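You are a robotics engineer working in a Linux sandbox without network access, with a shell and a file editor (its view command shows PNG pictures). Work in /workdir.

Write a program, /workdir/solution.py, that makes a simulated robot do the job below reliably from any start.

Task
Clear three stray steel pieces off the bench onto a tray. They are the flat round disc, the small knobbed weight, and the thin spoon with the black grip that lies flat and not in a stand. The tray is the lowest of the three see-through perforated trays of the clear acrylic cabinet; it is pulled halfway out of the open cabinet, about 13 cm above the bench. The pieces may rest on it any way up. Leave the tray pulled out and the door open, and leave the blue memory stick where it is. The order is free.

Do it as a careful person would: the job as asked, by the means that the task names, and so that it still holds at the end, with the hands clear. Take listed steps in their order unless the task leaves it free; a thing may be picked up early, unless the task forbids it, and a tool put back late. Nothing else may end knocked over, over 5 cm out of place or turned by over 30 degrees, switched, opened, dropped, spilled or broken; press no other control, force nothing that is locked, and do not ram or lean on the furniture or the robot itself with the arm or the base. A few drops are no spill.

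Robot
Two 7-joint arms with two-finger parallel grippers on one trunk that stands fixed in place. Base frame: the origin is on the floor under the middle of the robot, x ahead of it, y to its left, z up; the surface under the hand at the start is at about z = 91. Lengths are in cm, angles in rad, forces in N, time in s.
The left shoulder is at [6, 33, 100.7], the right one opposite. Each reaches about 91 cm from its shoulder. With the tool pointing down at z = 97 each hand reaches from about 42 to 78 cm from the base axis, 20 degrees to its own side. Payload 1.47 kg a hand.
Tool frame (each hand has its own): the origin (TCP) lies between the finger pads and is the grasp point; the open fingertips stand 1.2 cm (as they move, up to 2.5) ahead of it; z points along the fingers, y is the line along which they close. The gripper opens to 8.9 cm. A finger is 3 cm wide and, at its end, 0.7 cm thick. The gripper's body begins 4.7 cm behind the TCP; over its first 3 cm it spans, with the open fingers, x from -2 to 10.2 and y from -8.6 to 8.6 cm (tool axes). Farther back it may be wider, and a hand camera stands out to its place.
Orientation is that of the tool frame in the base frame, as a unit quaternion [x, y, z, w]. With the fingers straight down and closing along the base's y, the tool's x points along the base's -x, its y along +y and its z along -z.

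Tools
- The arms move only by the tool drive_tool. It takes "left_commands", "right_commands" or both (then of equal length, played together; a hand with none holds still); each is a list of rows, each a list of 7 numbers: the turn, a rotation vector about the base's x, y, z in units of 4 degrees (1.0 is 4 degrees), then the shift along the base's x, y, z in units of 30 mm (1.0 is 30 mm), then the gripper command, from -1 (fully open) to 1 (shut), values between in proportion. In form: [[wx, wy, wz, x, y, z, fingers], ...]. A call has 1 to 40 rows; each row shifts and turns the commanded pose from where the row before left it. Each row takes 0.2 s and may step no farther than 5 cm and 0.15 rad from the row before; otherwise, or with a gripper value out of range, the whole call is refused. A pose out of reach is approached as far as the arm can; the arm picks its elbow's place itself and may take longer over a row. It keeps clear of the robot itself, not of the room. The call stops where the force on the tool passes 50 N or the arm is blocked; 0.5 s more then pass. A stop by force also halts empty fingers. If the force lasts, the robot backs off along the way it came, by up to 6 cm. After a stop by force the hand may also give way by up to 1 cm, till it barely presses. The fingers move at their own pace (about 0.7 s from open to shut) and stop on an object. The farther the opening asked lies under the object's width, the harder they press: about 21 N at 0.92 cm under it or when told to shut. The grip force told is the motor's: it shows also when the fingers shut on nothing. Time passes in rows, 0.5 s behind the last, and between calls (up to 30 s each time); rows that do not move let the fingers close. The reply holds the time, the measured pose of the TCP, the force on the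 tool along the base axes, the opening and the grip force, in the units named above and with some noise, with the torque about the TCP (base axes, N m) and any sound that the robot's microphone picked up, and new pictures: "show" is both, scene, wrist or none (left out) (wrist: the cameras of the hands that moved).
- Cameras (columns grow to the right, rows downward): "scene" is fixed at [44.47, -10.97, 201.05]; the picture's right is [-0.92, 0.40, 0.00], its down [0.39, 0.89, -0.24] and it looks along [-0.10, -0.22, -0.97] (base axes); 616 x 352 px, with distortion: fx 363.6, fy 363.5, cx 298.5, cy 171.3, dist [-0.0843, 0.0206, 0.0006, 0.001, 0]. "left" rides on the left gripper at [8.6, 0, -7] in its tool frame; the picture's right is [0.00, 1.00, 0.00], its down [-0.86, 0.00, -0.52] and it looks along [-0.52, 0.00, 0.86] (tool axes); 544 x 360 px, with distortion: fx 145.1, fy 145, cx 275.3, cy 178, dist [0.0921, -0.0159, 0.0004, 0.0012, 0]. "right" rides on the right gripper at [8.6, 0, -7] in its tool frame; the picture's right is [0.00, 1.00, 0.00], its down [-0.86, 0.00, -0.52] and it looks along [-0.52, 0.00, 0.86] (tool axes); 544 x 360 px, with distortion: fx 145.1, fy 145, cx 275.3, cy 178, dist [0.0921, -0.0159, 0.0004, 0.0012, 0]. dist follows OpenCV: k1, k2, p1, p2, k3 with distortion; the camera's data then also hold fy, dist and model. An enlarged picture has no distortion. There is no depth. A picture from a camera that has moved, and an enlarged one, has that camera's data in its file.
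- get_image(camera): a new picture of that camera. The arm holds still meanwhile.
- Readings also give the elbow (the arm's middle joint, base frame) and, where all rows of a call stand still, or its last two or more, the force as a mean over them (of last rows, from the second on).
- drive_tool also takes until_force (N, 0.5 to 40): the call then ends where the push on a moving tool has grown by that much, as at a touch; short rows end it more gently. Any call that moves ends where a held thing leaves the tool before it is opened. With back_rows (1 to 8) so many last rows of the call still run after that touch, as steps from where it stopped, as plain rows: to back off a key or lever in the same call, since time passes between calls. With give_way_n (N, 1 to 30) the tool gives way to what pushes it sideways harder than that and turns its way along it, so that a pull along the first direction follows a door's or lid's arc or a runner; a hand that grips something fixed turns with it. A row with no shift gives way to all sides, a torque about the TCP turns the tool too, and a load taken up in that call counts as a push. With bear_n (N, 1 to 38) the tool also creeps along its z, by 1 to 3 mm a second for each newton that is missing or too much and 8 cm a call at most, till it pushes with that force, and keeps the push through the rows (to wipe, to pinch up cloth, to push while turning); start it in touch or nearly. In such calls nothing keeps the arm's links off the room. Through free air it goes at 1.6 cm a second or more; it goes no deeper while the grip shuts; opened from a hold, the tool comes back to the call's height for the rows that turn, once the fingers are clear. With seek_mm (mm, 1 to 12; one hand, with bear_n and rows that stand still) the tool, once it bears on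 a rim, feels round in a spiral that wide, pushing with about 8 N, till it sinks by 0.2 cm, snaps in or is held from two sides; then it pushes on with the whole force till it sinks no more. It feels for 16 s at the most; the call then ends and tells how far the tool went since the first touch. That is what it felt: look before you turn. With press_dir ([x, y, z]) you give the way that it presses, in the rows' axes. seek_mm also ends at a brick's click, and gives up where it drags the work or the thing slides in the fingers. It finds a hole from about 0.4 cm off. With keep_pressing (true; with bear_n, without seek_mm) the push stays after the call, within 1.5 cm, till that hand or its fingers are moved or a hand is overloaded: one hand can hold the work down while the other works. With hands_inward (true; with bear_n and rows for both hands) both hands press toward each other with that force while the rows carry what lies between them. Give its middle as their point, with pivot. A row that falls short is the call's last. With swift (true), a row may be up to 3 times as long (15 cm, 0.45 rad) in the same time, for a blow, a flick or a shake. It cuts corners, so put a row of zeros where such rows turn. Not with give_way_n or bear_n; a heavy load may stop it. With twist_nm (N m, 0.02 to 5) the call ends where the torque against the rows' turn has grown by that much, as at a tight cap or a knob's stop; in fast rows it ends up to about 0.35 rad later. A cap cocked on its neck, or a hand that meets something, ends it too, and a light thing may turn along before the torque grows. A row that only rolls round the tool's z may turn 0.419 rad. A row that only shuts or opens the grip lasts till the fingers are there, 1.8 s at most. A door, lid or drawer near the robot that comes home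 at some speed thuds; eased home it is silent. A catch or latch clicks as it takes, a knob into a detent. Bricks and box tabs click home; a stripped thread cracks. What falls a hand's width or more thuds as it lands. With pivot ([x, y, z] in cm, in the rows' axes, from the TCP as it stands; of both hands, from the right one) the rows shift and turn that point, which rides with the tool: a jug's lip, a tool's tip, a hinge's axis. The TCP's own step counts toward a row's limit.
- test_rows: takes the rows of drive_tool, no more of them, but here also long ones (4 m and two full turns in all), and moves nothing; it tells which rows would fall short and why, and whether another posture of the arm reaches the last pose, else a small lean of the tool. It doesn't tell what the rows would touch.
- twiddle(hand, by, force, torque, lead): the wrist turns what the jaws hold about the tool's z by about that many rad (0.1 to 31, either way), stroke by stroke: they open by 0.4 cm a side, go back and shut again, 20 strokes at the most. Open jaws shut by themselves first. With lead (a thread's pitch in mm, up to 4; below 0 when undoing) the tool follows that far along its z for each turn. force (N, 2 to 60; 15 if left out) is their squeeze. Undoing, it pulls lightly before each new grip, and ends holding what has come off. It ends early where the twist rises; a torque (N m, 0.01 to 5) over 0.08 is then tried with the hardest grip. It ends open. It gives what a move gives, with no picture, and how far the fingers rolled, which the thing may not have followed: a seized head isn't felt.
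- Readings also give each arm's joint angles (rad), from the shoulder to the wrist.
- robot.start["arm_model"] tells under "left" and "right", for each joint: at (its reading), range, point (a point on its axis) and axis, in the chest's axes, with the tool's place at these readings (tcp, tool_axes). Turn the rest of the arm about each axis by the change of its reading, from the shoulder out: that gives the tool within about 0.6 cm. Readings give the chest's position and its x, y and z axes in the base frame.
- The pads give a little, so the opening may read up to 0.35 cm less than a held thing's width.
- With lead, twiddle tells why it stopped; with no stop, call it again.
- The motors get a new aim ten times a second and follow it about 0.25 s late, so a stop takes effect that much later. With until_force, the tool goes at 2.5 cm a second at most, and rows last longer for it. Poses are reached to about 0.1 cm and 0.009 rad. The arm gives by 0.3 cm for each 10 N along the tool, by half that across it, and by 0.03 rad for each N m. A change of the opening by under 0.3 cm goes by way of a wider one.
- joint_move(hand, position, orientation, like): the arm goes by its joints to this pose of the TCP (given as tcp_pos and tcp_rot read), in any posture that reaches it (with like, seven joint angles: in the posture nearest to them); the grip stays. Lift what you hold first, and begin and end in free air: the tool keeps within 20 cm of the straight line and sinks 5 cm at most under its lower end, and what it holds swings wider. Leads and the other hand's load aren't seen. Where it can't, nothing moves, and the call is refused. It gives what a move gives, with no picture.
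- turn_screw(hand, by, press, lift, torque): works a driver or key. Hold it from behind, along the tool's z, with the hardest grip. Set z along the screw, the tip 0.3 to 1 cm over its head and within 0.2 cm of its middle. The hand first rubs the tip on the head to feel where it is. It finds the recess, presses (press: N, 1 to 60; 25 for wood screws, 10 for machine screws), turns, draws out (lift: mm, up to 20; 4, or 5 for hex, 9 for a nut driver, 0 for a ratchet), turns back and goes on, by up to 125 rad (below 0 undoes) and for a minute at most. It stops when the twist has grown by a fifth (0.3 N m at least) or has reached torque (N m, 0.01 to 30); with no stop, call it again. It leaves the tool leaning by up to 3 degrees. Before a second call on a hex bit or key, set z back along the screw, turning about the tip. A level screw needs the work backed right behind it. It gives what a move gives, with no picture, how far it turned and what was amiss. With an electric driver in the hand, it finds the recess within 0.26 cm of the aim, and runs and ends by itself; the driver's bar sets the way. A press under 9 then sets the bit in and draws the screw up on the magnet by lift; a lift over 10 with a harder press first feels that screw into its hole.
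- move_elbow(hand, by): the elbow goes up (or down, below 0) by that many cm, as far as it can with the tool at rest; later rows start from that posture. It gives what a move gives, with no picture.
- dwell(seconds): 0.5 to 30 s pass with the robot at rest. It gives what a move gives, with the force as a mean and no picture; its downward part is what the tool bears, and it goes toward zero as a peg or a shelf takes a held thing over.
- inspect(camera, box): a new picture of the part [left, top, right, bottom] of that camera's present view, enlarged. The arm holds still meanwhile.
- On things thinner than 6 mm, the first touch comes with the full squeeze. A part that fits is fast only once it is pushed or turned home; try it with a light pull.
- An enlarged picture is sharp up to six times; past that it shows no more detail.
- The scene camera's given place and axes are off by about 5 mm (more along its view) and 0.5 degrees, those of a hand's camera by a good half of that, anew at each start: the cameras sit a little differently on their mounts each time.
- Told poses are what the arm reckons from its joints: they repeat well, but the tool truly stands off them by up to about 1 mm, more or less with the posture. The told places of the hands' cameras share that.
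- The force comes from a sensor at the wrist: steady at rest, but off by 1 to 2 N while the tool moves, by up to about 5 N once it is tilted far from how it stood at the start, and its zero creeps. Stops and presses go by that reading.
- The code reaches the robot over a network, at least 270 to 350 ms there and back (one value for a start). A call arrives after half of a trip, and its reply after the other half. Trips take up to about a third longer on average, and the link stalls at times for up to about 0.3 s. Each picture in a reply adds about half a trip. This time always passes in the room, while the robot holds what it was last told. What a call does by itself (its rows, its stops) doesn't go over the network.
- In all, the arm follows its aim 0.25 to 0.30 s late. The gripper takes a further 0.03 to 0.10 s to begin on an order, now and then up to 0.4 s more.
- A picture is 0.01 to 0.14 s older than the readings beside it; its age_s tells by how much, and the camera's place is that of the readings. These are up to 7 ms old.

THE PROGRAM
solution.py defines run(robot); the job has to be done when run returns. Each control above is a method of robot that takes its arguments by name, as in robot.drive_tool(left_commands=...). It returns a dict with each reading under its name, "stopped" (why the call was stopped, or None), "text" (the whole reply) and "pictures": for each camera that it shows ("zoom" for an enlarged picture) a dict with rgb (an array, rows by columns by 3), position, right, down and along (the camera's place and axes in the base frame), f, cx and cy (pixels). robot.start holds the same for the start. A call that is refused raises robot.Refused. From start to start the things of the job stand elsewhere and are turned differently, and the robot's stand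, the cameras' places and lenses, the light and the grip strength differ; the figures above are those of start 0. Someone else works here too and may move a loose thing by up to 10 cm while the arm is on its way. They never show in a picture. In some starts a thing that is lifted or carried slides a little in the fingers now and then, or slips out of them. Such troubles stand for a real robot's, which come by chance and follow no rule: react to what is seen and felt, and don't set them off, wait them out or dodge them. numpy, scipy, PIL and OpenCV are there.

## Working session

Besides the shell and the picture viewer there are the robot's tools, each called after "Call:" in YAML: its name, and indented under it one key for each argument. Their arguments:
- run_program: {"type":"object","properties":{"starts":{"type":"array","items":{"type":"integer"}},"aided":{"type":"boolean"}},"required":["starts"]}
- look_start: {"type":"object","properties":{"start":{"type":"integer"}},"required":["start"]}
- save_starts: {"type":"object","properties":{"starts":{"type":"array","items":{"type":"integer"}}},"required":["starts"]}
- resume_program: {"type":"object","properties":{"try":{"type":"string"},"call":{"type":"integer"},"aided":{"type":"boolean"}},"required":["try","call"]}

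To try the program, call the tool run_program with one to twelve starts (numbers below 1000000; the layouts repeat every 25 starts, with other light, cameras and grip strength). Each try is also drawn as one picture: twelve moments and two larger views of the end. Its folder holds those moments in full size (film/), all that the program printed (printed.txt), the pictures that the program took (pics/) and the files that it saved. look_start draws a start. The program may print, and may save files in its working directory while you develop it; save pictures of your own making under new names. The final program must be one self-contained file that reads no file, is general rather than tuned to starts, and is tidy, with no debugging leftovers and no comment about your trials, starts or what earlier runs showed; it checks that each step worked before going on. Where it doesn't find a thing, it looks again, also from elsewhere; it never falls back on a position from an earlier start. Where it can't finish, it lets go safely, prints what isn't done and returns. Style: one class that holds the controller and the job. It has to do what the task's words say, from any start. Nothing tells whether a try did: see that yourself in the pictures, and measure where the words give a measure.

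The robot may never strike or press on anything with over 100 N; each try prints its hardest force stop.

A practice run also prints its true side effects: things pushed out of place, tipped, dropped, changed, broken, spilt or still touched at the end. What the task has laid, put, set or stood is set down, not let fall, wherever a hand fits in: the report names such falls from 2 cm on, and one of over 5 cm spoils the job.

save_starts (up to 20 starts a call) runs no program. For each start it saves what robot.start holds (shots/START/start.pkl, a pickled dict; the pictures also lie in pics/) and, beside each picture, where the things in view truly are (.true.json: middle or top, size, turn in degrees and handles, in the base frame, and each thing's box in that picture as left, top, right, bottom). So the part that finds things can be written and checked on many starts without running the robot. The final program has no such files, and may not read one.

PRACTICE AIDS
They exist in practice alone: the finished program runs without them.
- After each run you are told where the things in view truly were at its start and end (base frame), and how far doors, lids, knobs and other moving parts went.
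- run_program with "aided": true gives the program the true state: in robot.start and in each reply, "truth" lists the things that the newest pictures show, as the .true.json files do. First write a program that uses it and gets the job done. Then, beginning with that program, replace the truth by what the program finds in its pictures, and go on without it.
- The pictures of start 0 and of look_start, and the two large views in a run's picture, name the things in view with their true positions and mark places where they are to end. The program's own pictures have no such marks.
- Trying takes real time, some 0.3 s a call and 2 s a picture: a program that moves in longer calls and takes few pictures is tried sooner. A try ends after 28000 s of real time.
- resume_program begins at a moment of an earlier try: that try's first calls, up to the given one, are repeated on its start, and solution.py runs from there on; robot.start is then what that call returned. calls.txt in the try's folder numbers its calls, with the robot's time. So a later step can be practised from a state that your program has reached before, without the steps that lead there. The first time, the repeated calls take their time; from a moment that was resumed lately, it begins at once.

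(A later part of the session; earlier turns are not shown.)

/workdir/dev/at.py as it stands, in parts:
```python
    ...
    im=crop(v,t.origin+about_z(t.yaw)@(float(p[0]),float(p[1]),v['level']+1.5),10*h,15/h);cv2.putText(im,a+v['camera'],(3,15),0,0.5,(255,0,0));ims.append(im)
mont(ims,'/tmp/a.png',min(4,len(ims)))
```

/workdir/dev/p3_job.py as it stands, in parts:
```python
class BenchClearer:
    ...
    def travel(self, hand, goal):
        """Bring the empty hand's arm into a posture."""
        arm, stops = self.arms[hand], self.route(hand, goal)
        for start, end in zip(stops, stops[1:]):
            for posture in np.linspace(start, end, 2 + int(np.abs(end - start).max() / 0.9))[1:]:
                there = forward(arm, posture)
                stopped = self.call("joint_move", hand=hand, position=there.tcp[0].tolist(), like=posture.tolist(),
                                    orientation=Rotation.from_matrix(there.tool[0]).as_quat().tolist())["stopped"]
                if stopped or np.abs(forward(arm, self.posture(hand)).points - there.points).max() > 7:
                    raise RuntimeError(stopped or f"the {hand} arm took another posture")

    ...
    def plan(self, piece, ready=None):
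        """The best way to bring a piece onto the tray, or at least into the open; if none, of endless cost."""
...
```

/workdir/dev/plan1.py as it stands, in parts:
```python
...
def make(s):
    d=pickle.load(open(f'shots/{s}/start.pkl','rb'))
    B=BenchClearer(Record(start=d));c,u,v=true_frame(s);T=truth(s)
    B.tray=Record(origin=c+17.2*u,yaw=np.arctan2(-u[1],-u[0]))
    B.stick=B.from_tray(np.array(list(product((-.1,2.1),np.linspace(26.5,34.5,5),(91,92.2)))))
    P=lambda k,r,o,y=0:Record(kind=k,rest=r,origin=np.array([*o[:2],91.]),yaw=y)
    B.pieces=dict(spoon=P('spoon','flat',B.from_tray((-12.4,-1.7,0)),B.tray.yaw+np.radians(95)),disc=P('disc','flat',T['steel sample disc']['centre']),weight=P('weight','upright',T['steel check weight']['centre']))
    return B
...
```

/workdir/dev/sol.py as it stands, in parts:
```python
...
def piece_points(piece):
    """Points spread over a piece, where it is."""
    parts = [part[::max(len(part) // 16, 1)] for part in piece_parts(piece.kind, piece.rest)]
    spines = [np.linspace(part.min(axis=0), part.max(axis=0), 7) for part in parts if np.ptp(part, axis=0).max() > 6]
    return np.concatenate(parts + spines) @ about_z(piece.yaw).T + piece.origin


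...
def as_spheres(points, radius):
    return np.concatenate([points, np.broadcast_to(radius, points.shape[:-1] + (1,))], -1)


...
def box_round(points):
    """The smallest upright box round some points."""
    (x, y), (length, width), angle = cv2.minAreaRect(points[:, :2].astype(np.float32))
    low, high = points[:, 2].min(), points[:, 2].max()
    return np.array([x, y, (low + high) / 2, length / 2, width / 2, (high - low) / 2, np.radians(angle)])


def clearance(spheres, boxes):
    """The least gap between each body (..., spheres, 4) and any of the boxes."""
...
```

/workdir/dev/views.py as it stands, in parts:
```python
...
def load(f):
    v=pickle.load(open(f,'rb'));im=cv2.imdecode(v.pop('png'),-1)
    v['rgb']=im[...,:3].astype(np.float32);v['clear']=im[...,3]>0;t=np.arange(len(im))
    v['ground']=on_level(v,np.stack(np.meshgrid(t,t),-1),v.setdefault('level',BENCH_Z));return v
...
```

Call:
run_program:
  starts: [300,301,302,303,304,305,306,307,308,309,310,311]

```text
start 300: the program ran to its end; ended at 226 s after 104 calls; force stops 0; side effects: none; picture: runs/027_start300/film.png
truly, at the start (base frame, cm): powder spoon middle [35.4, -39.6, 92.4], turned 46.0 degrees; lower acrylic shelf top [52.2, -64.1, 104.2], turned -139.0 degrees; steel sample disc middle [53.2, -13.2, 91.4], turned 144.0 degrees; steel check weight middle [47.3, -45.9, 93.0], turned -137.0 degrees; acrylic cabinet door middle [22.3, -63.2, 116.3], turned to 100.0 degrees (shut 0.0, open 100.0)
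truly, at the end (base frame, cm): powder spoon middle [59.2, -52.1, 105.6], turned -71.0 degrees; lower acrylic shelf top [52.2, -64.1, 104.2], turned -139.0 degrees; steel sample disc middle [48.2, -54.7, 104.6], turned 96.0 degrees; steel check weight middle [44.2, -61.7, 106.2], turned -160.0 degrees; acrylic cabinet door middle [22.3, -63.2, 116.3], turned to 100.0 degrees (shut 0.0, open 100.0); lower acrylic tray middle [51.7, -63.5, 103.9], slid to 17.0 (shut 0.0, open 17.0)
truly, parts that move: acrylic cabinet door turns from 0 (shut) to 100 (open) degrees: 100 at the start, 100 to 100 on the way, 100 at the end; lower acrylic tray slides from 0 (shut) to 170 (open) mm: 170 at the start, 170 to 170 on the way, 170 at the end; top acrylic tray slides from 0 (shut) to 170 (open) mm: 0 at the start, 0 to 0 on the way, 0 at the end; middle acrylic tray slides from 0 (shut) to 170 (open) mm: 0 at the start, 0 to 0 on the way, 0 at the end; green water tap turns from 0 (shut) to 180 (open) degrees: 0 at the start, 0 to 0 on the way, 0 at the end
All three pieces are on the tray.

start 301: the program ran to its end; ended at 238 s after 124 calls; force stops 0; side effects: none; picture: runs/027_start301/film.png
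truly, at the start (base frame, cm): powder spoon middle [58.0, 2.0, 92.4], turned 91.0 degrees; lower acrylic shelf top [87.2, -3.4, 104.2], turned -94.0 degrees; steel sample disc middle [49.9, 16.6, 91.4], turned 96.0 degrees; steel check weight middle [68.4, 0.9, 93.0], turned -132.0 degrees; acrylic cabinet door middle [65.5, -23.9, 116.3], turned to 100.0 degrees (shut 0.0, open 100.0)
truly, at the end (base frame, cm): powder spoon middle [79.8, 7.3, 105.6], turned -173.0 degrees; lower acrylic shelf top [87.2, -3.4, 104.2], turned -94.0 degrees; steel sample disc middle [77.7, 0.1, 104.6], turned 106.0 degrees; steel check weight middle [77.2, -7.3, 106.2], turned -121.0 degrees; acrylic cabinet door middle [65.5, -23.9, 116.3], turned to 100.0 degrees (shut 0.0, open 100.0)
truly, parts that move: acrylic cabinet door turns from 0 (shut) to 100 (open) degrees: 100 at the start, 100 to 100 on the way, 100 at the end; lower acrylic tray slides from 0 (shut) to 170 (open) mm: 170 at the start, 170 to 170 on the way, 170 at the end; middle acrylic tray slides from 0 (shut) to 170 (open) mm: 0 at the start, 0 to 0 on the way, 0 at the end; top acrylic tray slides from 0 (shut) to 170 (open) mm: 0 at the start, 0 to 0 on the way, 0 at the end; green water tap turns from 0 (shut) to 180 (open) degrees: 0 at the start, 0 to 0 on the way, 0 at the end
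All three pieces are on the tray.

start 302: the program ran to its end; ended at 278 s after 137 calls; force stops 0; side effects: none; picture: runs/027_start302/film.png
truly, at the start (base frame, cm): powder spoon middle [53.0, -3.0, 92.4], turned 91.0 degrees; lower acrylic shelf top [82.2, -8.4, 104.2], turned -94.0 degrees; steel sample disc middle [50.7, 10.0, 91.4], turned 53.0 degrees; steel check weight middle [66.4, 2.9, 93.0], turned 102.0 degrees; acrylic cabinet door middle [60.5, -28.9, 116.3], turned to 100.0 degrees (shut 0.0, open 100.0); blue memory stick middle [68.0, 22.8, 91.5], turned -90.0 degrees
truly, at the end (base frame, cm): powder spoon middle [74.8, 2.4, 105.6], turned -173.0 degrees; lower acrylic shelf top [82.2, -8.4, 104.2], turned -94.0 degrees; steel sample disc middle [70.7, -4.7, 104.6], turned 35.0 degrees; steel check weight middle [72.5, -12.5, 106.2], turned 83.0 degrees
truly, parts that move: acrylic cabinet door turns from 0 (shut) to 100 (open) degrees: 100 at the start, 100 to 100 on the way, 100 at the end; lower acrylic tray slides from 0 (shut) to 170 (open) mm: 170 at the start, 170 to 170 on the way, 170 at the end; top acrylic tray slides from 0 (shut) to 170 (open) mm: 0 at the start, 0 to 0 on the way, 0 at the end; middle acrylic tray slides from 0 (shut) to 170 (open) mm: 0 at the start, 0 to 0 on the way, 0 at the end; balance front door slides from 0 (shut) to 160 (open) mm: 0 at the start, 0 to 0 on the way, 0 at the end; balance power key slides from 0 (shut) to 2 (open) mm: -0 at the start, -0 to -0 on the way, -0 at the end; balance tare key slides from 0 (shut) to 2 (open) mm: -0 at the start, -0 to -0 on the way, -0 at the end; balance calibrate key slides from 0 (shut) to 2 (open) mm: -0 at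 the start, -0 to -0 on the way, -0 at the end
Looking again: joint_move was refused: it found no way there; nothing moved
All three pieces are on the tray.

start 303: the program ran to its end; ended at 219 s after 104 calls; force stops 0; side effects: none; picture: runs/027_start303/film.png
truly, at the start (base frame, cm): powder spoon middle [35.4, -46.7, 92.4], turned 46.0 degrees; lower acrylic shelf top [52.2, -71.2, 104.2], turned -139.0 degrees; steel sample disc middle [73.3, -23.9, 91.4], turned -179.0 degrees; steel check weight middle [62.2, -47.1, 93.0], turned 1.0 degrees; acrylic cabinet door middle [22.3, -70.3, 116.3], turned to 100.0 degrees (shut 0.0, open 100.0)
truly, at the end (base frame, cm): powder spoon middle [59.1, -59.2, 105.6], turned -71.0 degrees; lower acrylic shelf top [52.2, -71.2, 104.2], turned -139.0 degrees; steel sample disc middle [48.4, -61.6, 104.6], turned 87.0 degrees; steel check weight middle [41.2, -65.2, 106.2], turned 27.0 degrees
truly, parts that move: acrylic cabinet door turns from 0 (shut) to 100 (open) degrees: 100 at the start, 100 to 100 on the way, 100 at the end; lower acrylic tray slides from 0 (shut) to 170 (open) mm: 170 at the start, 170 to 170 on the way, 170 at the end; top acrylic tray slides from 0 (shut) to 170 (open) mm: 0 at the start, 0 to 0 on the way, 0 at the end; middle acrylic tray slides from 0 (shut) to 170 (open) mm: 0 at the start, 0 to 0 on the way, 0 at the end; balance power key slides from 0 (shut) to 2 (open) mm: -0 at the start, -0 to -0 on the way, -0 at the end; balance tare key slides from 0 (shut) to 2 (open) mm: -0 at the start, -0 to -0 on the way, -0 at the end; balance calibrate key slides from 0 (shut) to 2 (open) mm: -0 at the start, -0 to -0 on the way, -0 at the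 end; balance print key slides from 0 (shut) to 2 (open) mm: -0 at the start, -0 to -0 on the way, -0 at the end
All three pieces are on the tray.

start 304: the program ran to its end; ended at 204 s after 104 calls; force stops 0; side effects: none; picture: runs/027_start304/film.png
truly, at the start (base frame, cm): powder spoon middle [58.0, 2.0, 92.4], turned 91.0 degrees; lower acrylic shelf top [87.2, -3.4, 104.2], turned -94.0 degrees; steel sample disc middle [58.0, 26.6, 91.4], turned -139.0 degrees; steel check weight middle [68.8, 4.8, 93.0], turned -73.0 degrees; acrylic cabinet door middle [65.5, -23.9, 116.3], turned to 100.0 degrees (shut 0.0, open 100.0)
truly, at the end (base frame, cm): powder spoon middle [79.8, 7.5, 105.6], turned -173.0 degrees; lower acrylic shelf top [87.2, -3.4, 104.2], turned -94.0 degrees; steel sample disc middle [77.6, 0.3, 104.6], turned -158.0 degrees; steel check weight middle [77.2, -7.2, 106.2], turned -77.0 degrees; acrylic cabinet door middle [65.5, -23.9, 116.3], turned to 100.0 degrees (shut 0.0, open 100.0)
truly, parts that move: acrylic cabinet door turns from 0 (shut) to 100 (open) degrees: 100 at the start, 100 to 100 on the way, 100 at the end; lower acrylic tray slides from 0 (shut) to 170 (open) mm: 170 at the start, 170 to 170 on the way, 170 at the end; middle acrylic tray slides from 0 (shut) to 170 (open) mm: 0 at the start, 0 to 0 on the way, 0 at the end; top acrylic tray slides from 0 (shut) to 170 (open) mm: 0 at the start, 0 to 0 on the way, 0 at the end; balance power key slides from 0 (shut) to 2 (open) mm: -0 at the start, -0 to -0 on the way, -0 at the end; balance tare key slides from 0 (shut) to 2 (open) mm: -0 at the start, -0 to -0 on the way, -0 at the end; balance calibrate key slides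 from 0 (shut) to 2 (open) mm: -0 at the start, -0 to -0 on the way, -0 at the end
All three pieces are on the tray.

start 305: the program ran to its end; ended at 1517 s after 808 calls; force stops 0; side effects: none; picture: runs/027_start305/film.png
truly, at the start (base frame, cm): powder spoon middle [58.0, 2.0, 92.4], turned 91.0 degrees; lower acrylic shelf top [87.2, -3.4, 104.2], turned -94.0 degrees; steel sample disc middle [64.7, 36.1, 91.4], turned -148.0 degrees; steel check weight middle [53.2, 25.8, 93.0], turned 111.0 degrees; acrylic cabinet door middle [65.5, -23.9, 116.3], turned to 100.0 degrees (shut 0.0, open 100.0)
truly, at the end (base frame, cm): powder spoon middle [79.8, 7.8, 105.6], turned -173.0 degrees; lower acrylic shelf top [87.2, -3.4, 104.2], turned -94.0 degrees; steel sample disc middle [72.1, 34.8, 91.4], turned -143.0 degrees; steel check weight middle [77.2, -7.0, 106.2], turned 120.0 degrees; acrylic cabinet door middle [65.5, -23.9, 116.3], turned to 100.0 degrees (shut 0.0, open 100.0)
truly, parts that move: acrylic cabinet door turns from 0 (shut) to 100 (open) degrees: 100 at the start, 100 to 100 on the way, 100 at the end; lower acrylic tray slides from 0 (shut) to 170 (open) mm: 170 at the start, 170 to 170 on the way, 170 at the end; middle acrylic tray slides from 0 (shut) to 170 (open) mm: 0 at the start, 0 to 0 on the way, 0 at the end; top acrylic tray slides from 0 (shut) to 170 (open) mm: 0 at the start, 0 to 0 on the way, 0 at the end; green water tap turns from 0 (shut) to 180 (open) degrees: 0 at the start, 0 to 0 on the way, 0 at the end; balance power key slides from 0 (shut) to 2 (open) mm: -0 at the start, -0 to -0 on the way, -0 at the end; balance front door slides from 0 (shut) to 160 (open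) mm: 0 at the start, 0 to 0 on the way, 0 at the end; balance print key slides from 0 (shut) to 2 (open) mm: -0 at the start, -0 to -0 on the way, -0 at the end
Looking again: the fingers missed the disc
Looking again: no way to take the disc
Looking again: no way to take the disc
Looking again: no way to take the disc
Looking again: no way to take the disc
Looking again: no way to take the disc
Looking again: no way to take the disc
Looking again: no way to take the disc
Looking again: no way to take the disc
Looking again: no way to take the disc
Looking again: no way to take the disc
Looking again: no way to take the disc
Looking again: no way to take the disc
Looking again: no way to take the disc
Not done: not seen on the tray: disc.

start 306: the program ran to its end; ended at 354 s after 172 calls; force stops 0; side effects: none; picture: runs/027_start306/film.png
truly, at the start (base frame, cm): powder spoon middle [58.0, -3.0, 92.4], turned 91.0 degrees; lower acrylic shelf top [87.2, -8.4, 104.2], turned -94.0 degrees; steel sample disc middle [69.6, 15.1, 91.4], turned -20.0 degrees; steel check weight middle [73.4, -2.3, 93.0], turned 173.0 degrees; acrylic cabinet door middle [65.5, -28.9, 116.3], turned to 100.0 degrees (shut 0.0, open 100.0)
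truly, at the end (base frame, cm): powder spoon middle [80.1, 2.6, 105.6], turned -173.0 degrees; lower acrylic shelf top [87.2, -8.4, 104.2], turned -94.0 degrees; steel sample disc middle [76.1, -7.4, 104.6], turned -56.0 degrees; steel check weight middle [77.8, -12.3, 106.2], turned 154.0 degrees; acrylic cabinet door middle [65.5, -28.9, 116.3], turned to 100.0 degrees (shut 0.0, open 100.0)
truly, parts that move: acrylic cabinet door turns from 0 (shut) to 100 (open) degrees: 100 at the start, 100 to 100 on the way, 100 at the end; lower acrylic tray slides from 0 (shut) to 170 (open) mm: 170 at the start, 170 to 170 on the way, 170 at the end; middle acrylic tray slides from 0 (shut) to 170 (open) mm: 0 at the start, 0 to 0 on the way, 0 at the end; top acrylic tray slides from 0 (shut) to 170 (open) mm: 0 at the start, 0 to 0 on the way, 0 at the end; balance power key slides from 0 (shut) to 2 (open) mm: -0 at the start, -0 to -0 on the way, -0 at the end; balance tare key slides from 0 (shut) to 2 (open) mm: -0 at the start, -0 to -0 on the way, -0 at the end; balance front door slides from 0 (shut) to 160 (open) mm: 0 at the start, 0 to 0 on the way, 0 at the end
Looking again: the fingers missed the disc
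All three pieces are on the tray.

start 307: the program ran to its end; ended at 209 s after 104 calls; force stops 0; side effects: none; picture: runs/027_start307/film.png
truly, at the start (base frame, cm): powder spoon middle [58.0, 2.0, 92.4], turned 91.0 degrees; lower acrylic shelf top [87.2, -3.4, 104.2], turned -94.0 degrees; steel sample disc middle [65.6, 32.1, 91.4], turned 156.0 degrees; steel check weight middle [49.6, 31.7, 93.0], turned 13.0 degrees; acrylic cabinet door middle [65.5, -23.9, 116.3], turned to 100.0 degrees (shut 0.0, open 100.0)
truly, at the end (base frame, cm): powder spoon middle [79.7, 7.4, 105.6], turned -173.0 degrees; lower acrylic shelf top [87.2, -3.4, 104.2], turned -94.0 degrees; steel sample disc middle [77.7, 0.2, 104.6], turned 107.0 degrees; steel check weight middle [77.1, -7.2, 106.2], turned 24.0 degrees; acrylic cabinet door middle [65.5, -23.9, 116.3], turned to 100.0 degrees (shut 0.0, open 100.0)
truly, parts that move: acrylic cabinet door turns from 0 (shut) to 100 (open) degrees: 100 at the start, 100 to 100 on the way, 100 at the end; lower acrylic tray slides from 0 (shut) to 170 (open) mm: 170 at the start, 169.9 to 170 on the way, 169.9 at the end; middle acrylic tray slides from 0 (shut) to 170 (open) mm: 0 at the start, 0 to 0 on the way, 0 at the end; top acrylic tray slides from 0 (shut) to 170 (open) mm: 0 at the start, 0 to 0 on the way, 0 at the end; green water tap turns from 0 (shut) to 180 (open) degrees: 0 at the start, 0 to 0 on the way, 0 at the end; balance power key slides from 0 (shut) to 2 (open) mm: -0 at the start, -0 to -0 on the way, -0 at the end; balance tare key slides from 0 (shut) to 2 (open) mm: -0 at the start, -0 to -0 on the way, -0 at the end
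All three pieces are on the tray.

start 308: the program ran to its end; ended at 232 s after 122 calls; force stops 0; side effects: none; picture: runs/027_start308/film.png
truly, at the start (base frame, cm): powder spoon middle [53.0, -3.0, 92.4], turned 91.0 degrees; lower acrylic shelf top [82.2, -8.4, 104.2], turned -94.0 degrees; steel sample disc middle [61.2, 13.4, 91.4], turned 106.0 degrees; steel check weight middle [44.3, 23.0, 93.0], turned -4.0 degrees; acrylic cabinet door middle [60.5, -28.9, 116.3], turned to 100.0 degrees (shut 0.0, open 100.0)
truly, at the end (base frame, cm): powder spoon middle [74.6, 2.7, 105.6], turned -173.0 degrees; lower acrylic shelf top [82.2, -8.4, 104.2], turned -94.0 degrees; steel sample disc middle [70.7, -4.6, 104.6], turned 57.0 degrees; steel check weight middle [72.2, -12.1, 106.2], turned 18.0 degrees; acrylic cabinet door middle [60.5, -28.9, 116.3], turned to 100.0 degrees (shut 0.0, open 100.0)
truly, parts that move: acrylic cabinet door turns from 0 (shut) to 100 (open) degrees: 100 at the start, 100 to 100 on the way, 100 at the end; lower acrylic tray slides from 0 (shut) to 170 (open) mm: 170 at the start, 169.9 to 170 on the way, 169.9 at the end; top acrylic tray slides from 0 (shut) to 170 (open) mm: 0 at the start, 0 to 0 on the way, 0 at the end; middle acrylic tray slides from 0 (shut) to 170 (open) mm: 0 at the start, 0 to 0 on the way, 0 at the end; balance power key slides from 0 (shut) to 2 (open) mm: -0 at the start, -0 to -0 on the way, -0 at the end; balance tare key slides from 0 (shut) to 2 (open) mm: -0 at the start, -0 to -0 on the way, -0 at the end; balance calibrate key slides from 0 (shut) to 2 (open) mm: -0 at the start, -0 to -0 on the way, -0 at the end; balance front door slides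 from 0 (shut) to 160 (open) mm: 0 at the start, 0 to 0 on the way, 0 at the end
All three pieces are on the tray.

start 309: the program ran to its end; ended at 342 s after 170 calls; force stops 0; side effects: none; picture: runs/027_start309/film.png
truly, at the start (base frame, cm): powder spoon middle [38.0, -13.0, 92.4], turned 91.0 degrees; lower acrylic shelf top [67.2, -18.4, 104.2], turned -94.0 degrees; steel sample disc middle [53.0, 3.9, 91.4], turned 106.0 degrees; steel check weight middle [36.7, 14.1, 93.0], turned -149.0 degrees; acrylic cabinet door middle [45.5, -38.9, 116.3], turned to 100.0 degrees (shut 0.0, open 100.0); lower acrylic tray middle [66.4, -18.4, 103.9], slid to 17.0 (shut 0.0, open 17.0); blue memory stick middle [53.0, 12.8, 91.5], turned -90.0 degrees
truly, at the end (base frame, cm): powder spoon middle [60.6, -6.0, 105.6], turned 177.0 degrees; lower acrylic shelf top [67.2, -18.4, 104.2], turned -94.0 degrees; steel sample disc middle [56.8, -13.6, 104.6], turned 131.0 degrees; steel check weight middle [57.4, -22.0, 106.2], turned -111.0 degrees; balance front door middle [59.2, 62.0, 109.9], slid to 0.0 (shut 0.0, open 16.0)
truly, parts that move: acrylic cabinet door turns from 0 (shut) to 100 (open) degrees: 100 at the start, 100 to 100 on the way, 100 at the end; lower acrylic tray slides from 0 (shut) to 170 (open) mm: 170 at the start, 170 to 170 on the way, 170 at the end; top acrylic tray slides from 0 (shut) to 170 (open) mm: 0 at the start, 0 to 0 on the way, 0 at the end; middle acrylic tray slides from 0 (shut) to 170 (open) mm: 0 at the start, 0 to 0 on the way, 0 at the end; balance power key slides from 0 (shut) to 2 (open) mm: -0 at the start, -0 to -0 on the way, -0 at the end; balance tare key slides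 from 0 (shut) to 2 (open) mm: -0 at the start, -0 to -0 on the way, -0 at the end; balance front door slides from 0 (shut) to 160 (open) mm: 0 at the start, 0 to 0 on the way, 0 at the end; balance calibrate key slides from 0 (shut) to 2 (open) mm: -0 at the start, -0 to -0 on the way, -0 at the end
Looking again: the fingers missed the disc
Looking again: the disc isn't in the fingers
All three pieces are on the tray.

start 310: the program ran to its end; ended at 285 s after 138 calls; force stops 0; side effects: none; picture: runs/027_start310/film.png
truly, at the start (base frame, cm): powder spoon middle [33.0, -18.0, 92.4], turned 91.0 degrees; lower acrylic shelf top [62.2, -23.4, 104.2], turned -94.0 degrees; steel sample disc middle [51.5, 0.0, 91.4], turned 112.0 degrees; steel check weight middle [22.8, 16.5, 93.0], turned -128.0 degrees; acrylic cabinet door middle [40.5, -43.9, 116.3], turned to 100.0 degrees (shut 0.0, open 100.0); blue memory stick middle [48.0, 7.8, 91.5], turned -90.0 degrees; lower acrylic tray middle [61.4, -23.4, 103.9], slid to 17.0 (shut 0.0, open 17.0)
truly, at the end (base frame, cm): powder spoon middle [55.3, -11.1, 105.6], turned 176.0 degrees; lower acrylic shelf top [62.2, -23.4, 104.2], turned -94.0 degrees; steel sample disc middle [53.0, -19.8, 104.6], turned 108.0 degrees; steel check weight middle [50.3, -27.1, 106.2], turned -56.0 degrees; acrylic cabinet door middle [40.5, -43.9, 116.3], turned to 100.0 degrees (shut 0.0, open 100.0); balance front door middle [54.2, 57.0, 109.9], slid to 0.0 (shut 0.0, open 16.0); balance power key middle [57.7, 39.5, 95.9], slid to -0.0 (shut 0.0, open 0.2)
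truly, parts that move: acrylic cabinet door turns from 0 (shut) to 100 (open) degrees: 100 at the start, 100 to 100 on the way, 100 at the end; lower acrylic tray slides from 0 (shut) to 170 (open) mm: 170 at the start, 169.9 to 170 on the way, 169.9 at the end; balance power key slides from 0 (shut) to 2 (open) mm: -0 at the start, -0 to -0 on the way, -0 at the end; balance tare key slides from 0 (shut) to 2 (open) mm: -0 at the start, -0 to -0 on the way, -0 at the end; balance front door slides from 0 (shut) to 160 (open) mm: 0 at the start, 0 to 0 on the way, 0 at the end; balance calibrate key slides from 0 (shut) to 2 (open) mm: -0 at the start, -0 to -0 on the way, -0 at the end; top acrylic tray slides from 0 (shut) to 170 (open) mm: 0 at the start, 0 to 0 on the way, 0 at the end; middle acrylic tray slides from 0 (shut) to 170 (open) mm: 0 at the start, 0 to 0 on the way, 0 at the end
Looking again: the fingers missed the weight
All three pieces are on the tray.

start 311: the program ran to its end; ended at 217 s after 104 calls; force stops 0; side effects: none; picture: runs/027_start311/film.png
truly, at the start (base frame, cm): powder spoon middle [43.0, -18.0, 92.4], turned 91.0 degrees; lower acrylic shelf top [72.2, -23.4, 104.2], turned -94.0 degrees; steel sample disc middle [60.0, -2.8, 91.4], turned -168.0 degrees; steel check weight middle [49.6, -2.2, 93.0], turned 41.0 degrees; acrylic cabinet door middle [50.5, -43.9, 116.3], turned to 100.0 degrees (shut 0.0, open 100.0); blue memory stick middle [58.0, 7.8, 91.5], turned -90.0 degrees
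truly, at the end (base frame, cm): powder spoon middle [64.7, -12.4, 105.6], turned -174.0 degrees; lower acrylic shelf top [72.2, -23.4, 104.2], turned -94.0 degrees; steel sample disc middle [62.7, -19.7, 104.6], turned -127.0 degrees; steel check weight middle [60.1, -26.9, 106.2], turned -25.0 degrees; acrylic cabinet door middle [50.5, -43.9, 116.3], turned to 100.0 degrees (shut 0.0, open 100.0)
truly, parts that move: acrylic cabinet door turns from 0 (shut) to 100 (open) degrees: 100 at the start, 100 to 100 on the way, 100 at the end; lower acrylic tray slides from 0 (shut) to 170 (open) mm: 170 at the start, 169.9 to 170 on the way, 169.9 at the end; top acrylic tray slides from 0 (shut) to 170 (open) mm: 0 at the start, 0 to 0 on the way, 0 at the end; middle acrylic tray slides from 0 (shut) to 170 (open) mm: 0 at the start, 0 to 0 on the way, 0 at the end; green water tap turns from 0 (shut) to 180 (open) degrees: 0 at the start, 0 to 0 on the way, 0 at the end; balance power key slides from 0 (shut) to 2 (open) mm: -0 at the start, -0 to -0 on the way, -0 at the end; balance tare key slides from 0 (shut) to 2 (open) mm: -0 at the start, -0 to -0 on the way, -0 at the end; balance calibrate key slides from 0 (shut) to 2 (open) mm: -0 at the start, -0 to -0 on the way, -0 at the end
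All three pieces are on the tray.
```

View /workdir/runs/027_start305/film.png

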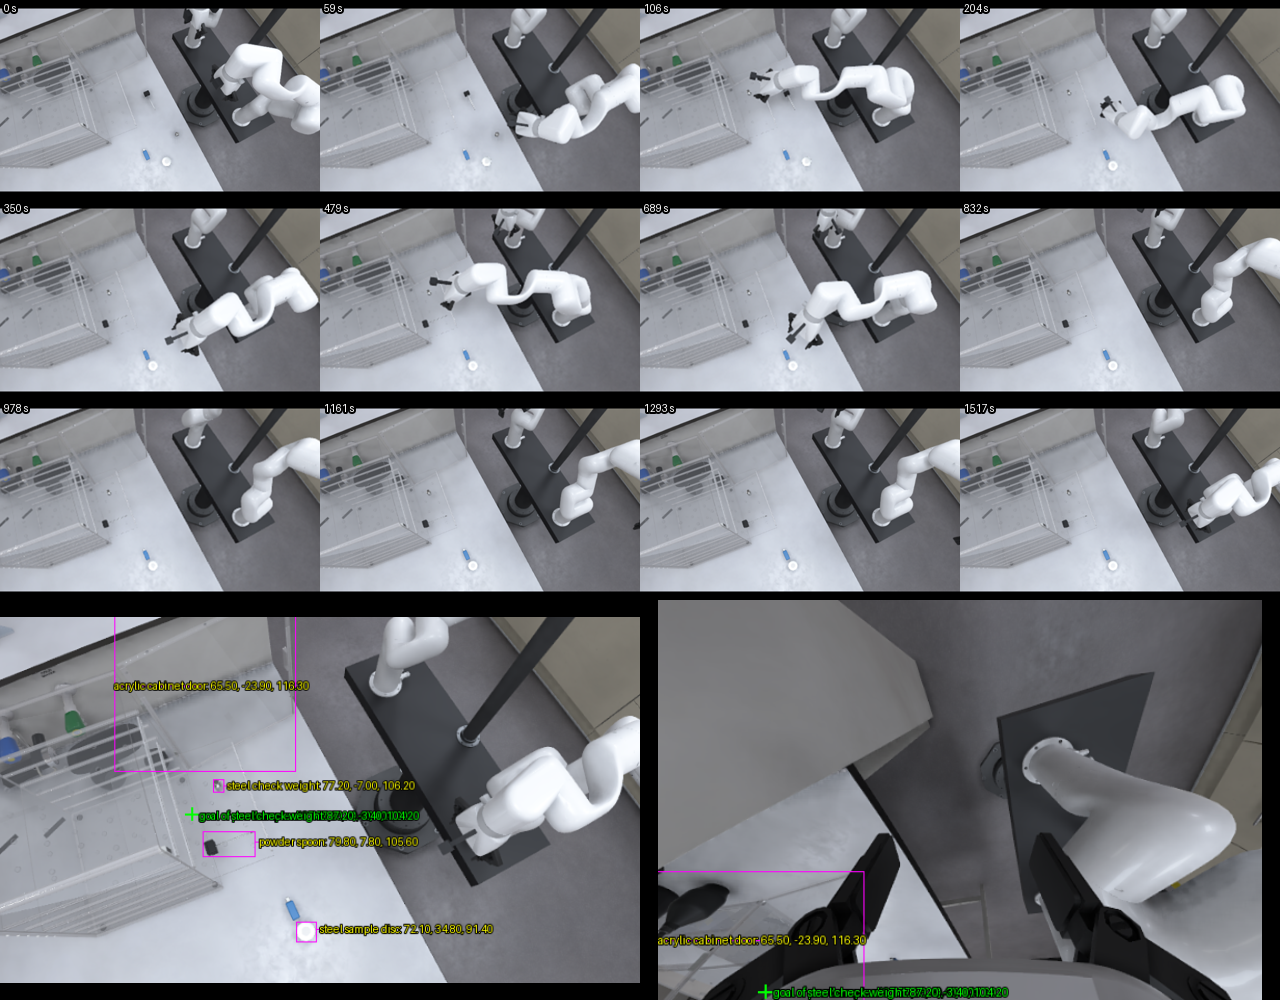

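```bash
cd /workdir; cat dev/cover.py; ls runs/027_start305/pics | wc -l; sed -n 40,135p runs/027_start305/calls.txt | cut -c1-110 | grep -v inspect
```

```text
from plan1 import *
import multiprocessing as mp
def one(i):
    r=np.random.default_rng(i);s=i%25;B=make(s)
    kind,rest=[('spoon','flat'),('disc','flat'),('weight','upright'),('weight','lying')][i//25%4]
    p=B.pieces[kind];o=p.origin.copy();p.rest=rest
    while True:
        p.origin=o+r.uniform(4,10)*bearing(r.uniform(0,7));p.yaw=p.yaw+r.uniform(-.5,.5) if kind=='spoon' else r.uniform(0,7)
        S=as_spheres(piece_points(p),0.)
        if clearance(S,[box_round(t) for t in B.loose_things(but=kind)]+B.furniture())>.3 and B.to_tray(p.origin)[0]>-24: break
    t=time.time();k=kind;pl=B.plan(p)
    if np.isinf(pl.cost):
        for k2 in list(B.pieces):
            if k2!=kind and np.isfinite(B.plan(B.pieces[k2]).cost): del B.pieces[k2]
        pl=B.plan(p)
    return s,kind+' '+rest,B.to_tray(p.origin)[:2].round(1).tolist(),int(np.degrees(wrap(p.yaw-B.tray.yaw))),round(float(pl.cost),1),getattr(pl,'width',None),getattr(pl,'opening',None),time.time()-t
if __name__=='__main__':
    with mp.Pool(2) as P: R=P.map(one,range(int(sys.argv[1])),4)
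    from collections import Counter
    print(sorted(Counter((r[1],str(r[5]),str(r[6])[:3]) for r in R).items()),np.percentile([r[-1] for r in R],(50,90,100)))
    for r in sorted(R,key=lambda r:r[1]):
        if np.isinf(r[4]): print(r[:4])
1006
41 68.2 s drive_tool
42 70.3 s drive_tool
43 73.1 s drive_tool
44 77.8 s drive_tool
45 80.8 s drive_tool
46 85.1 s drive_tool
47 88.9 s drive_tool
48 90.7 s drive_tool
49 93.1 s drive_tool
50 95.0 s drive_tool
51 100.3 s drive_tool
52 100.6 s get_image
54 106.3 s drive_tool
55 108.9 s joint_move
56 110.7 s joint_move
57 111.1 s get_image
59 118.1 s drive_tool
60 120.0 s drive_tool
61 122.3 s drive_tool
62 124.4 s drive_tool
63 129.7 s drive_tool
64 131.2 s drive_tool
65 133.0 s joint_move
66 134.8 s joint_move
67 135.1 s get_image
72 140.4 s joint_move
73 142.9 s joint_move
74 143.4 s get_image
84 174.6 s drive_tool
85 177.3 s joint_move
86 179.1 s joint_move
87 180.9 s joint_move
88 181.2 s get_image
90 193.3 s drive_tool
91 195.2 s drive_tool
92 196.8 s drive_tool
93 202.7 s drive_tool
94 204.4 s drive_tool
95 208.8 s drive_tool
96 214.4 s drive_tool
97 216.3 s drive_tool
98 221.5 s drive_tool
99 221.9 s get_image
101 236.8 s drive_tool
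102 238.5 s joint_move
103 240.4 s joint_move
104 240.8 s get_image
109 245.2 s joint_move
110 247.2 s joint_move
111 247.6 s get_image
121 278.9 s joint_move
122 280.6 s joint_move
123 280.9 s get_image
128 285.6 s joint_move
129 288.3 s joint_move
130 288.9 s get_image
```

```bash
cd /workdir; ls runs/027_start305/pics | sed -n 1,140p | grep png | tr '\n' ' '; python - <<'EOF'
import json,glob,numpy as np,cv2,sys
sys.path.insert(0,'dev')
P=np.array([72.1,33,91.5]);res=[]
for f in sorted(glob.glob('runs/027_start305/pics/*zoom*.json')):
    d=json.load(open(f))
    if not res: print(d)
    r=P-d['position'];z=r@d['along']
    if z<=0: continue
    x=d['cx']+d['f']*(r@d['right'])/z;y=d['cy']+d['f']*(r@d['down'])/z
    im=cv2.imread(f[:-4]+'png');h=7*d['f']/z
    res.append((f,x,y,h,np.linalg.norm(r),h*.6<x<im.shape[1]-h*.6 and h*.6<y<im.shape[0]-h*.6))
    if len(res)>130: break
ok=[r for r in res if r[5]]
print([(r[0][-13:-10],round(r[4])) for r in ok])
tiles=[]
for f,x,y,h,_,_ in ok[:12]:
    k=150/h;t=cv2.warpAffine(cv2.imread(f[:-4]+'png'),np.array([[k,0,150-k*x],[0,k,150-k*y]]),(300,300));cv2.putText(t,f.split('/')[-1][:4],(3,14),0,.5,(0,0,255));tiles.append(t)
tiles+=[0*tiles[0]]*(12-len(tiles))
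cv2.imwrite('/tmp/a.png',np.vstack([np.hstack(tiles[i:i+4]) for i in (0,4,8)]))
EOF
```

```text
000_left.png 000_right.png 000_scene.png 001_scene.png 002_zoom.png 003_zoom.png 004_zoom.png 005_zoom.png 006_zoom.png 007_zoom.png 008_zoom.png 009_zoom.png 010_zoom.png 019_left.png 020_zoom.png 021_zoom.png 023_zoom.png 024_zoom.png 028_scene.png 029_zoom.png 030_zoom.png 031_zoom.png 032_zoom.png 033_zoom.png 034_zoom.png 035_zoom.png 036_zoom.png 037_zoom.png 045_left.png 046_zoom.png 063_left.png 064_zoom.png 069_left.png 070_zoom.png 082_left.png 083_zoom.png 084_zoom.png 085_zoom.png 086_zoom.png 090_scene.png 091_zoom.png 092_zoom.png 093_zoom.png 094_zoom.png 095_zoom.png 096_zoom.png 097_zoom.png 098_zoom.png 099_zoom.png 105_left.png 106_zoom.png 119_left.png 120_zoom.png 125_left.png 126_zoom.png 127_zoom.png 128_zoom.png 129_zoom.png 132_scene.png 133_zoom.png 134_zoom.png 135_zoom.png 136_zoom.png 137_zoom.png 138_zoom.png 139_zoom.png 140_zoom.png 141_zoom.png 145_left.png 146_zoom.png {'position': [72.55, 36.92, 201.3], 'right': [-0.9018, 0.4321, 0.0], 'down': [0.406, 0.8474, -0.3422], 'along': [-0.1479, -0.3086, -0.9396], 'f': 984.0, 'cx': 831.5, 'cy': 473.3, 'age_s': 0.096}
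[('007', 110), ('034', 110), ('046', 31), ('070', 24), ('096', 110), ('120', 41), ('127', 52), ('138', 110), ('147', 52), ('158', 110), ('167', 49), ('178', 110), ('185', 39), ('193', 51), ('204', 110), ('212', 39), ('225', 43), ('236', 55), ('243', 35), ('245', 35), ('250', 44), ('256', 51), ('267', 110), ('273', 39)]
```

View /tmp/a.png

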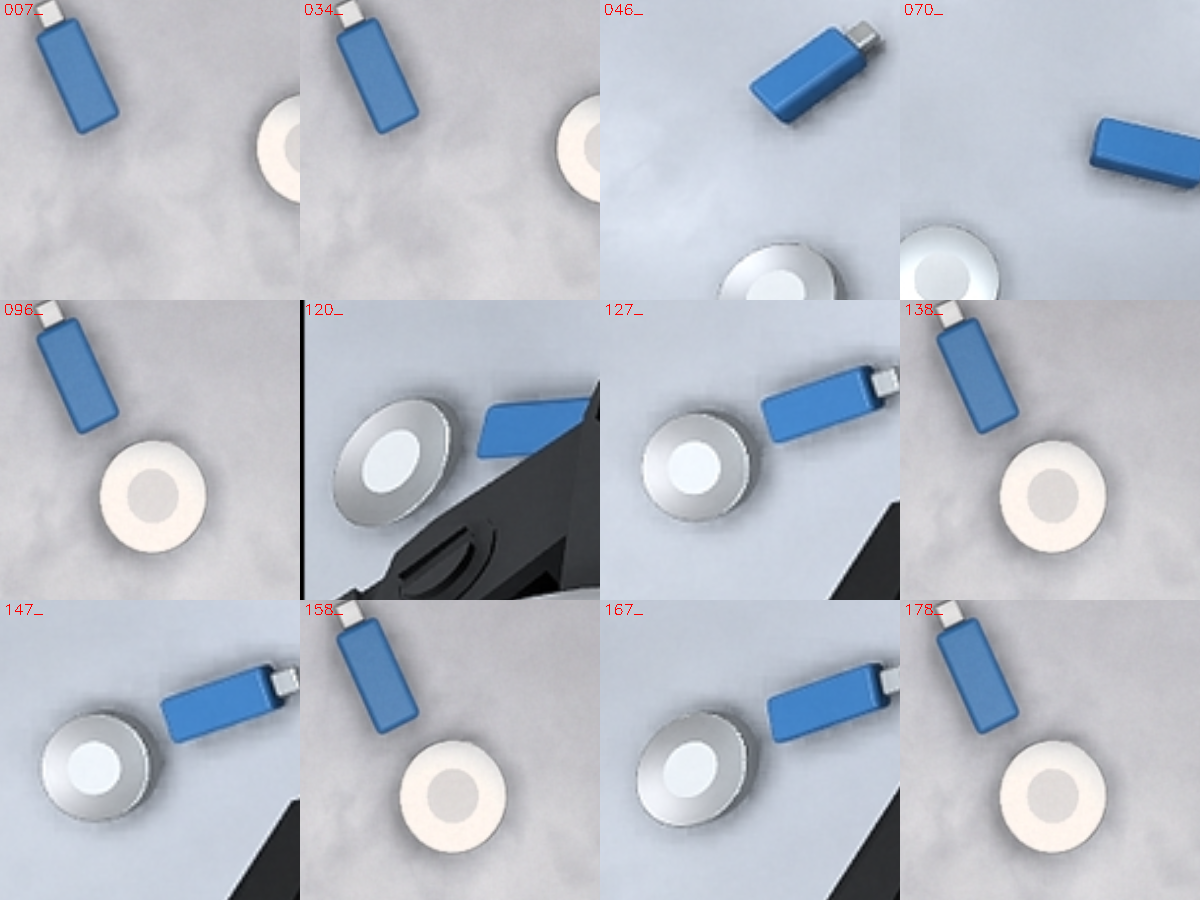

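```bash
cd /workdir; export OMP_NUM_THREADS=1 OPENBLAS_NUM_THREADS=1; cat > dev/e3.py <<'EOF'
from plan1 import *
B=make(5)
B.stick=np.array([73,28.4,91.6])+np.array(list(product((-1.1,1.1),np.linspace(-4,4,5),(-.6,.6))))
B.pieces['weight'].origin=np.array([77.2,-7,104.2]);del B.pieces['spoon']
p=B.pieces['disc']
for y in (34.0,34.6,34.8,35.2,35.6):
    p.origin=np.array([72.1,y,91]);pl=B.plan(p)
    print(y,'gap %.2f'%clearance(as_spheres(piece_points(p),0.),[box_round(B.stick)]),'cost',round(float(pl.cost),1),*( (pl.hand,pl.opening,np.degrees(pl.grasp[3:])) if np.isfinite(pl.cost) else ()))
EOF
python dev/e3.py; grep -h "~ \(steel\|powder\)" runs/*/log.txt | python -c "
import sys,re,numpy as np
seen=set()
for l in sys.stdin:
    a,b=[np.array(eval(x)) for x in re.findall(r'\[[^\]]*\]',l)[:2]]
    if abs(a[2]-b[2])<.15 and a[2]<94 and np.linalg.norm(a-b)>2.5 and l not in seen: seen.add(l);print(l.strip()[2:],'d',(b-a)[:2].round(1),round(np.linalg.norm(a-b),1))
"
```

```text
34.0 gap 0.00 cost inf
34.6 gap 0.00 cost inf
34.8 gap 0.00 cost inf
35.2 gap 0.30 cost 1.6 left 7.8 [-45.  45.]
35.6 gap 0.70 cost 1.3 left 7.8 [-45.  45.]
steel sample disc [71.6, 2.4, 91.4] -> [78.8, -2.6, 91.4] 0 152.0 d [ 7.2 -5. ] 8.8
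steel sample disc [71.6, 2.4, 91.4] -> [67.7, -3.8, 91.4] 0 138.0 d [-3.9 -6.2] 7.3
steel sample disc [29.0, 22.2, 91.4] -> [30.0, 14.3, 91.4] 0 -173.0 d [ 1.  -7.9] 8.0
steel sample disc [50.7, 10.0, 91.4] -> [50.7, 16.0, 91.4] 0 57.0 d [0. 6.] 6.0
steel sample disc [50.7, 16.0, 91.4] -> [51.5, 12.1, 91.4] 0 56.0 d [ 0.8 -3.9] 4.0
powder spoon [35.3, -46.7, 92.4] -> [31.8, -43.1, 92.4] 90 -124.0 d [-3.5  3.6] 5.0
steel sample disc [67.7, 1.0, 91.4] -> [73.7, 0.5, 91.4] 0 5.0 d [ 6.  -0.5] 6.0
steel sample disc [65.6, 32.1, 91.4] -> [61.4, 37.8, 91.4] 0 156.0 d [-4.2  5.7] 7.1
steel sample disc [61.2, 13.4, 91.4] -> [58.7, 18.9, 91.4] 0 113.0 d [-2.5  5.5] 6.0
steel sample disc [58.7, 18.9, 91.4] -> [60.3, 15.4, 91.4] 0 110.0 d [ 1.6 -3.5] 3.8
steel sample disc [56.6, -6.0, 91.4] -> [47.7, -6.1, 91.4] 180 162.0 d [-8.9 -0.1] 8.9
steel sample disc [47.7, -5.7, 91.4] -> [45.0, -6.1, 91.4] 180 -169.0 d [-2.7 -0.4] 2.7
steel sample disc [79.2, -27.2, 91.4] -> [77.6, -25.2, 91.4] 0 174.0 d [-1.6  2. ] 2.6
powder spoon [38.9, -36.1, 92.4] -> [32.8, -41.3, 92.4] 90 41.0 d [-6.1 -5.2] 8.0
steel sample disc [77.9, -23.6, 91.4] -> [85.5, -27.2, 91.4] 0 -170.0 d [ 7.6 -3.6] 8.4
steel sample disc [53.2, -13.2, 91.4] -> [61.6, -10.8, 91.4] 0 145.0 d [8.4 2.4] 8.7
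steel sample disc [79.3, -27.1, 91.4] -> [77.3, -25.3, 91.4] 0 177.0 d [-2.   1.8] 2.7
steel sample disc [69.6, 15.1, 91.4] -> [67.8, 19.9, 91.4] 0 -20.0 d [-1.8  4.8] 5.1
steel sample disc [53.2, -13.2, 91.4] -> [47.3, -14.6, 91.4] 0 148.0 d [-5.9 -1.4] 6.1
steel sample disc [69.6, 15.1, 91.4] -> [78.2, 11.4, 91.4] 0 -15.0 d [ 8.6 -3.7] 9.4
steel check weight [62.2, -47.1, 93.0] -> [58.8, -55.2, 93.0] 0 4.0 d [-3.4 -8.1] 8.8
steel sample disc [70.3, 41.9, 91.4] -> [79.8, 38.9, 91.4] 0 39.0 d [ 9.5 -3. ] 10.0
steel sample disc [79.8, 38.9, 91.4] -> [74.1, 40.0, 91.4] 0 43.0 d [-5.7  1.1] 5.8
steel check weight [60.0, -3.9, 93.0] -> [52.9, -10.6, 93.0] 0 -132.0 d [-7.1 -6.7] 9.8
steel check weight [71.0, 31.2, 93.0] -> [68.3, 22.0, 93.0] 0 -105.0 d [-2.7 -9.2] 9.6
steel check weight [56.5, -42.2, 93.0] -> [52.2, -38.2, 93.0] 0 111.0 d [-4.3  4. ] 5.9
steel sample disc [29.0, 22.2, 91.4] -> [31.3, 13.2, 91.4] 0 -169.0 d [ 2.3 -9. ] 9.3
```

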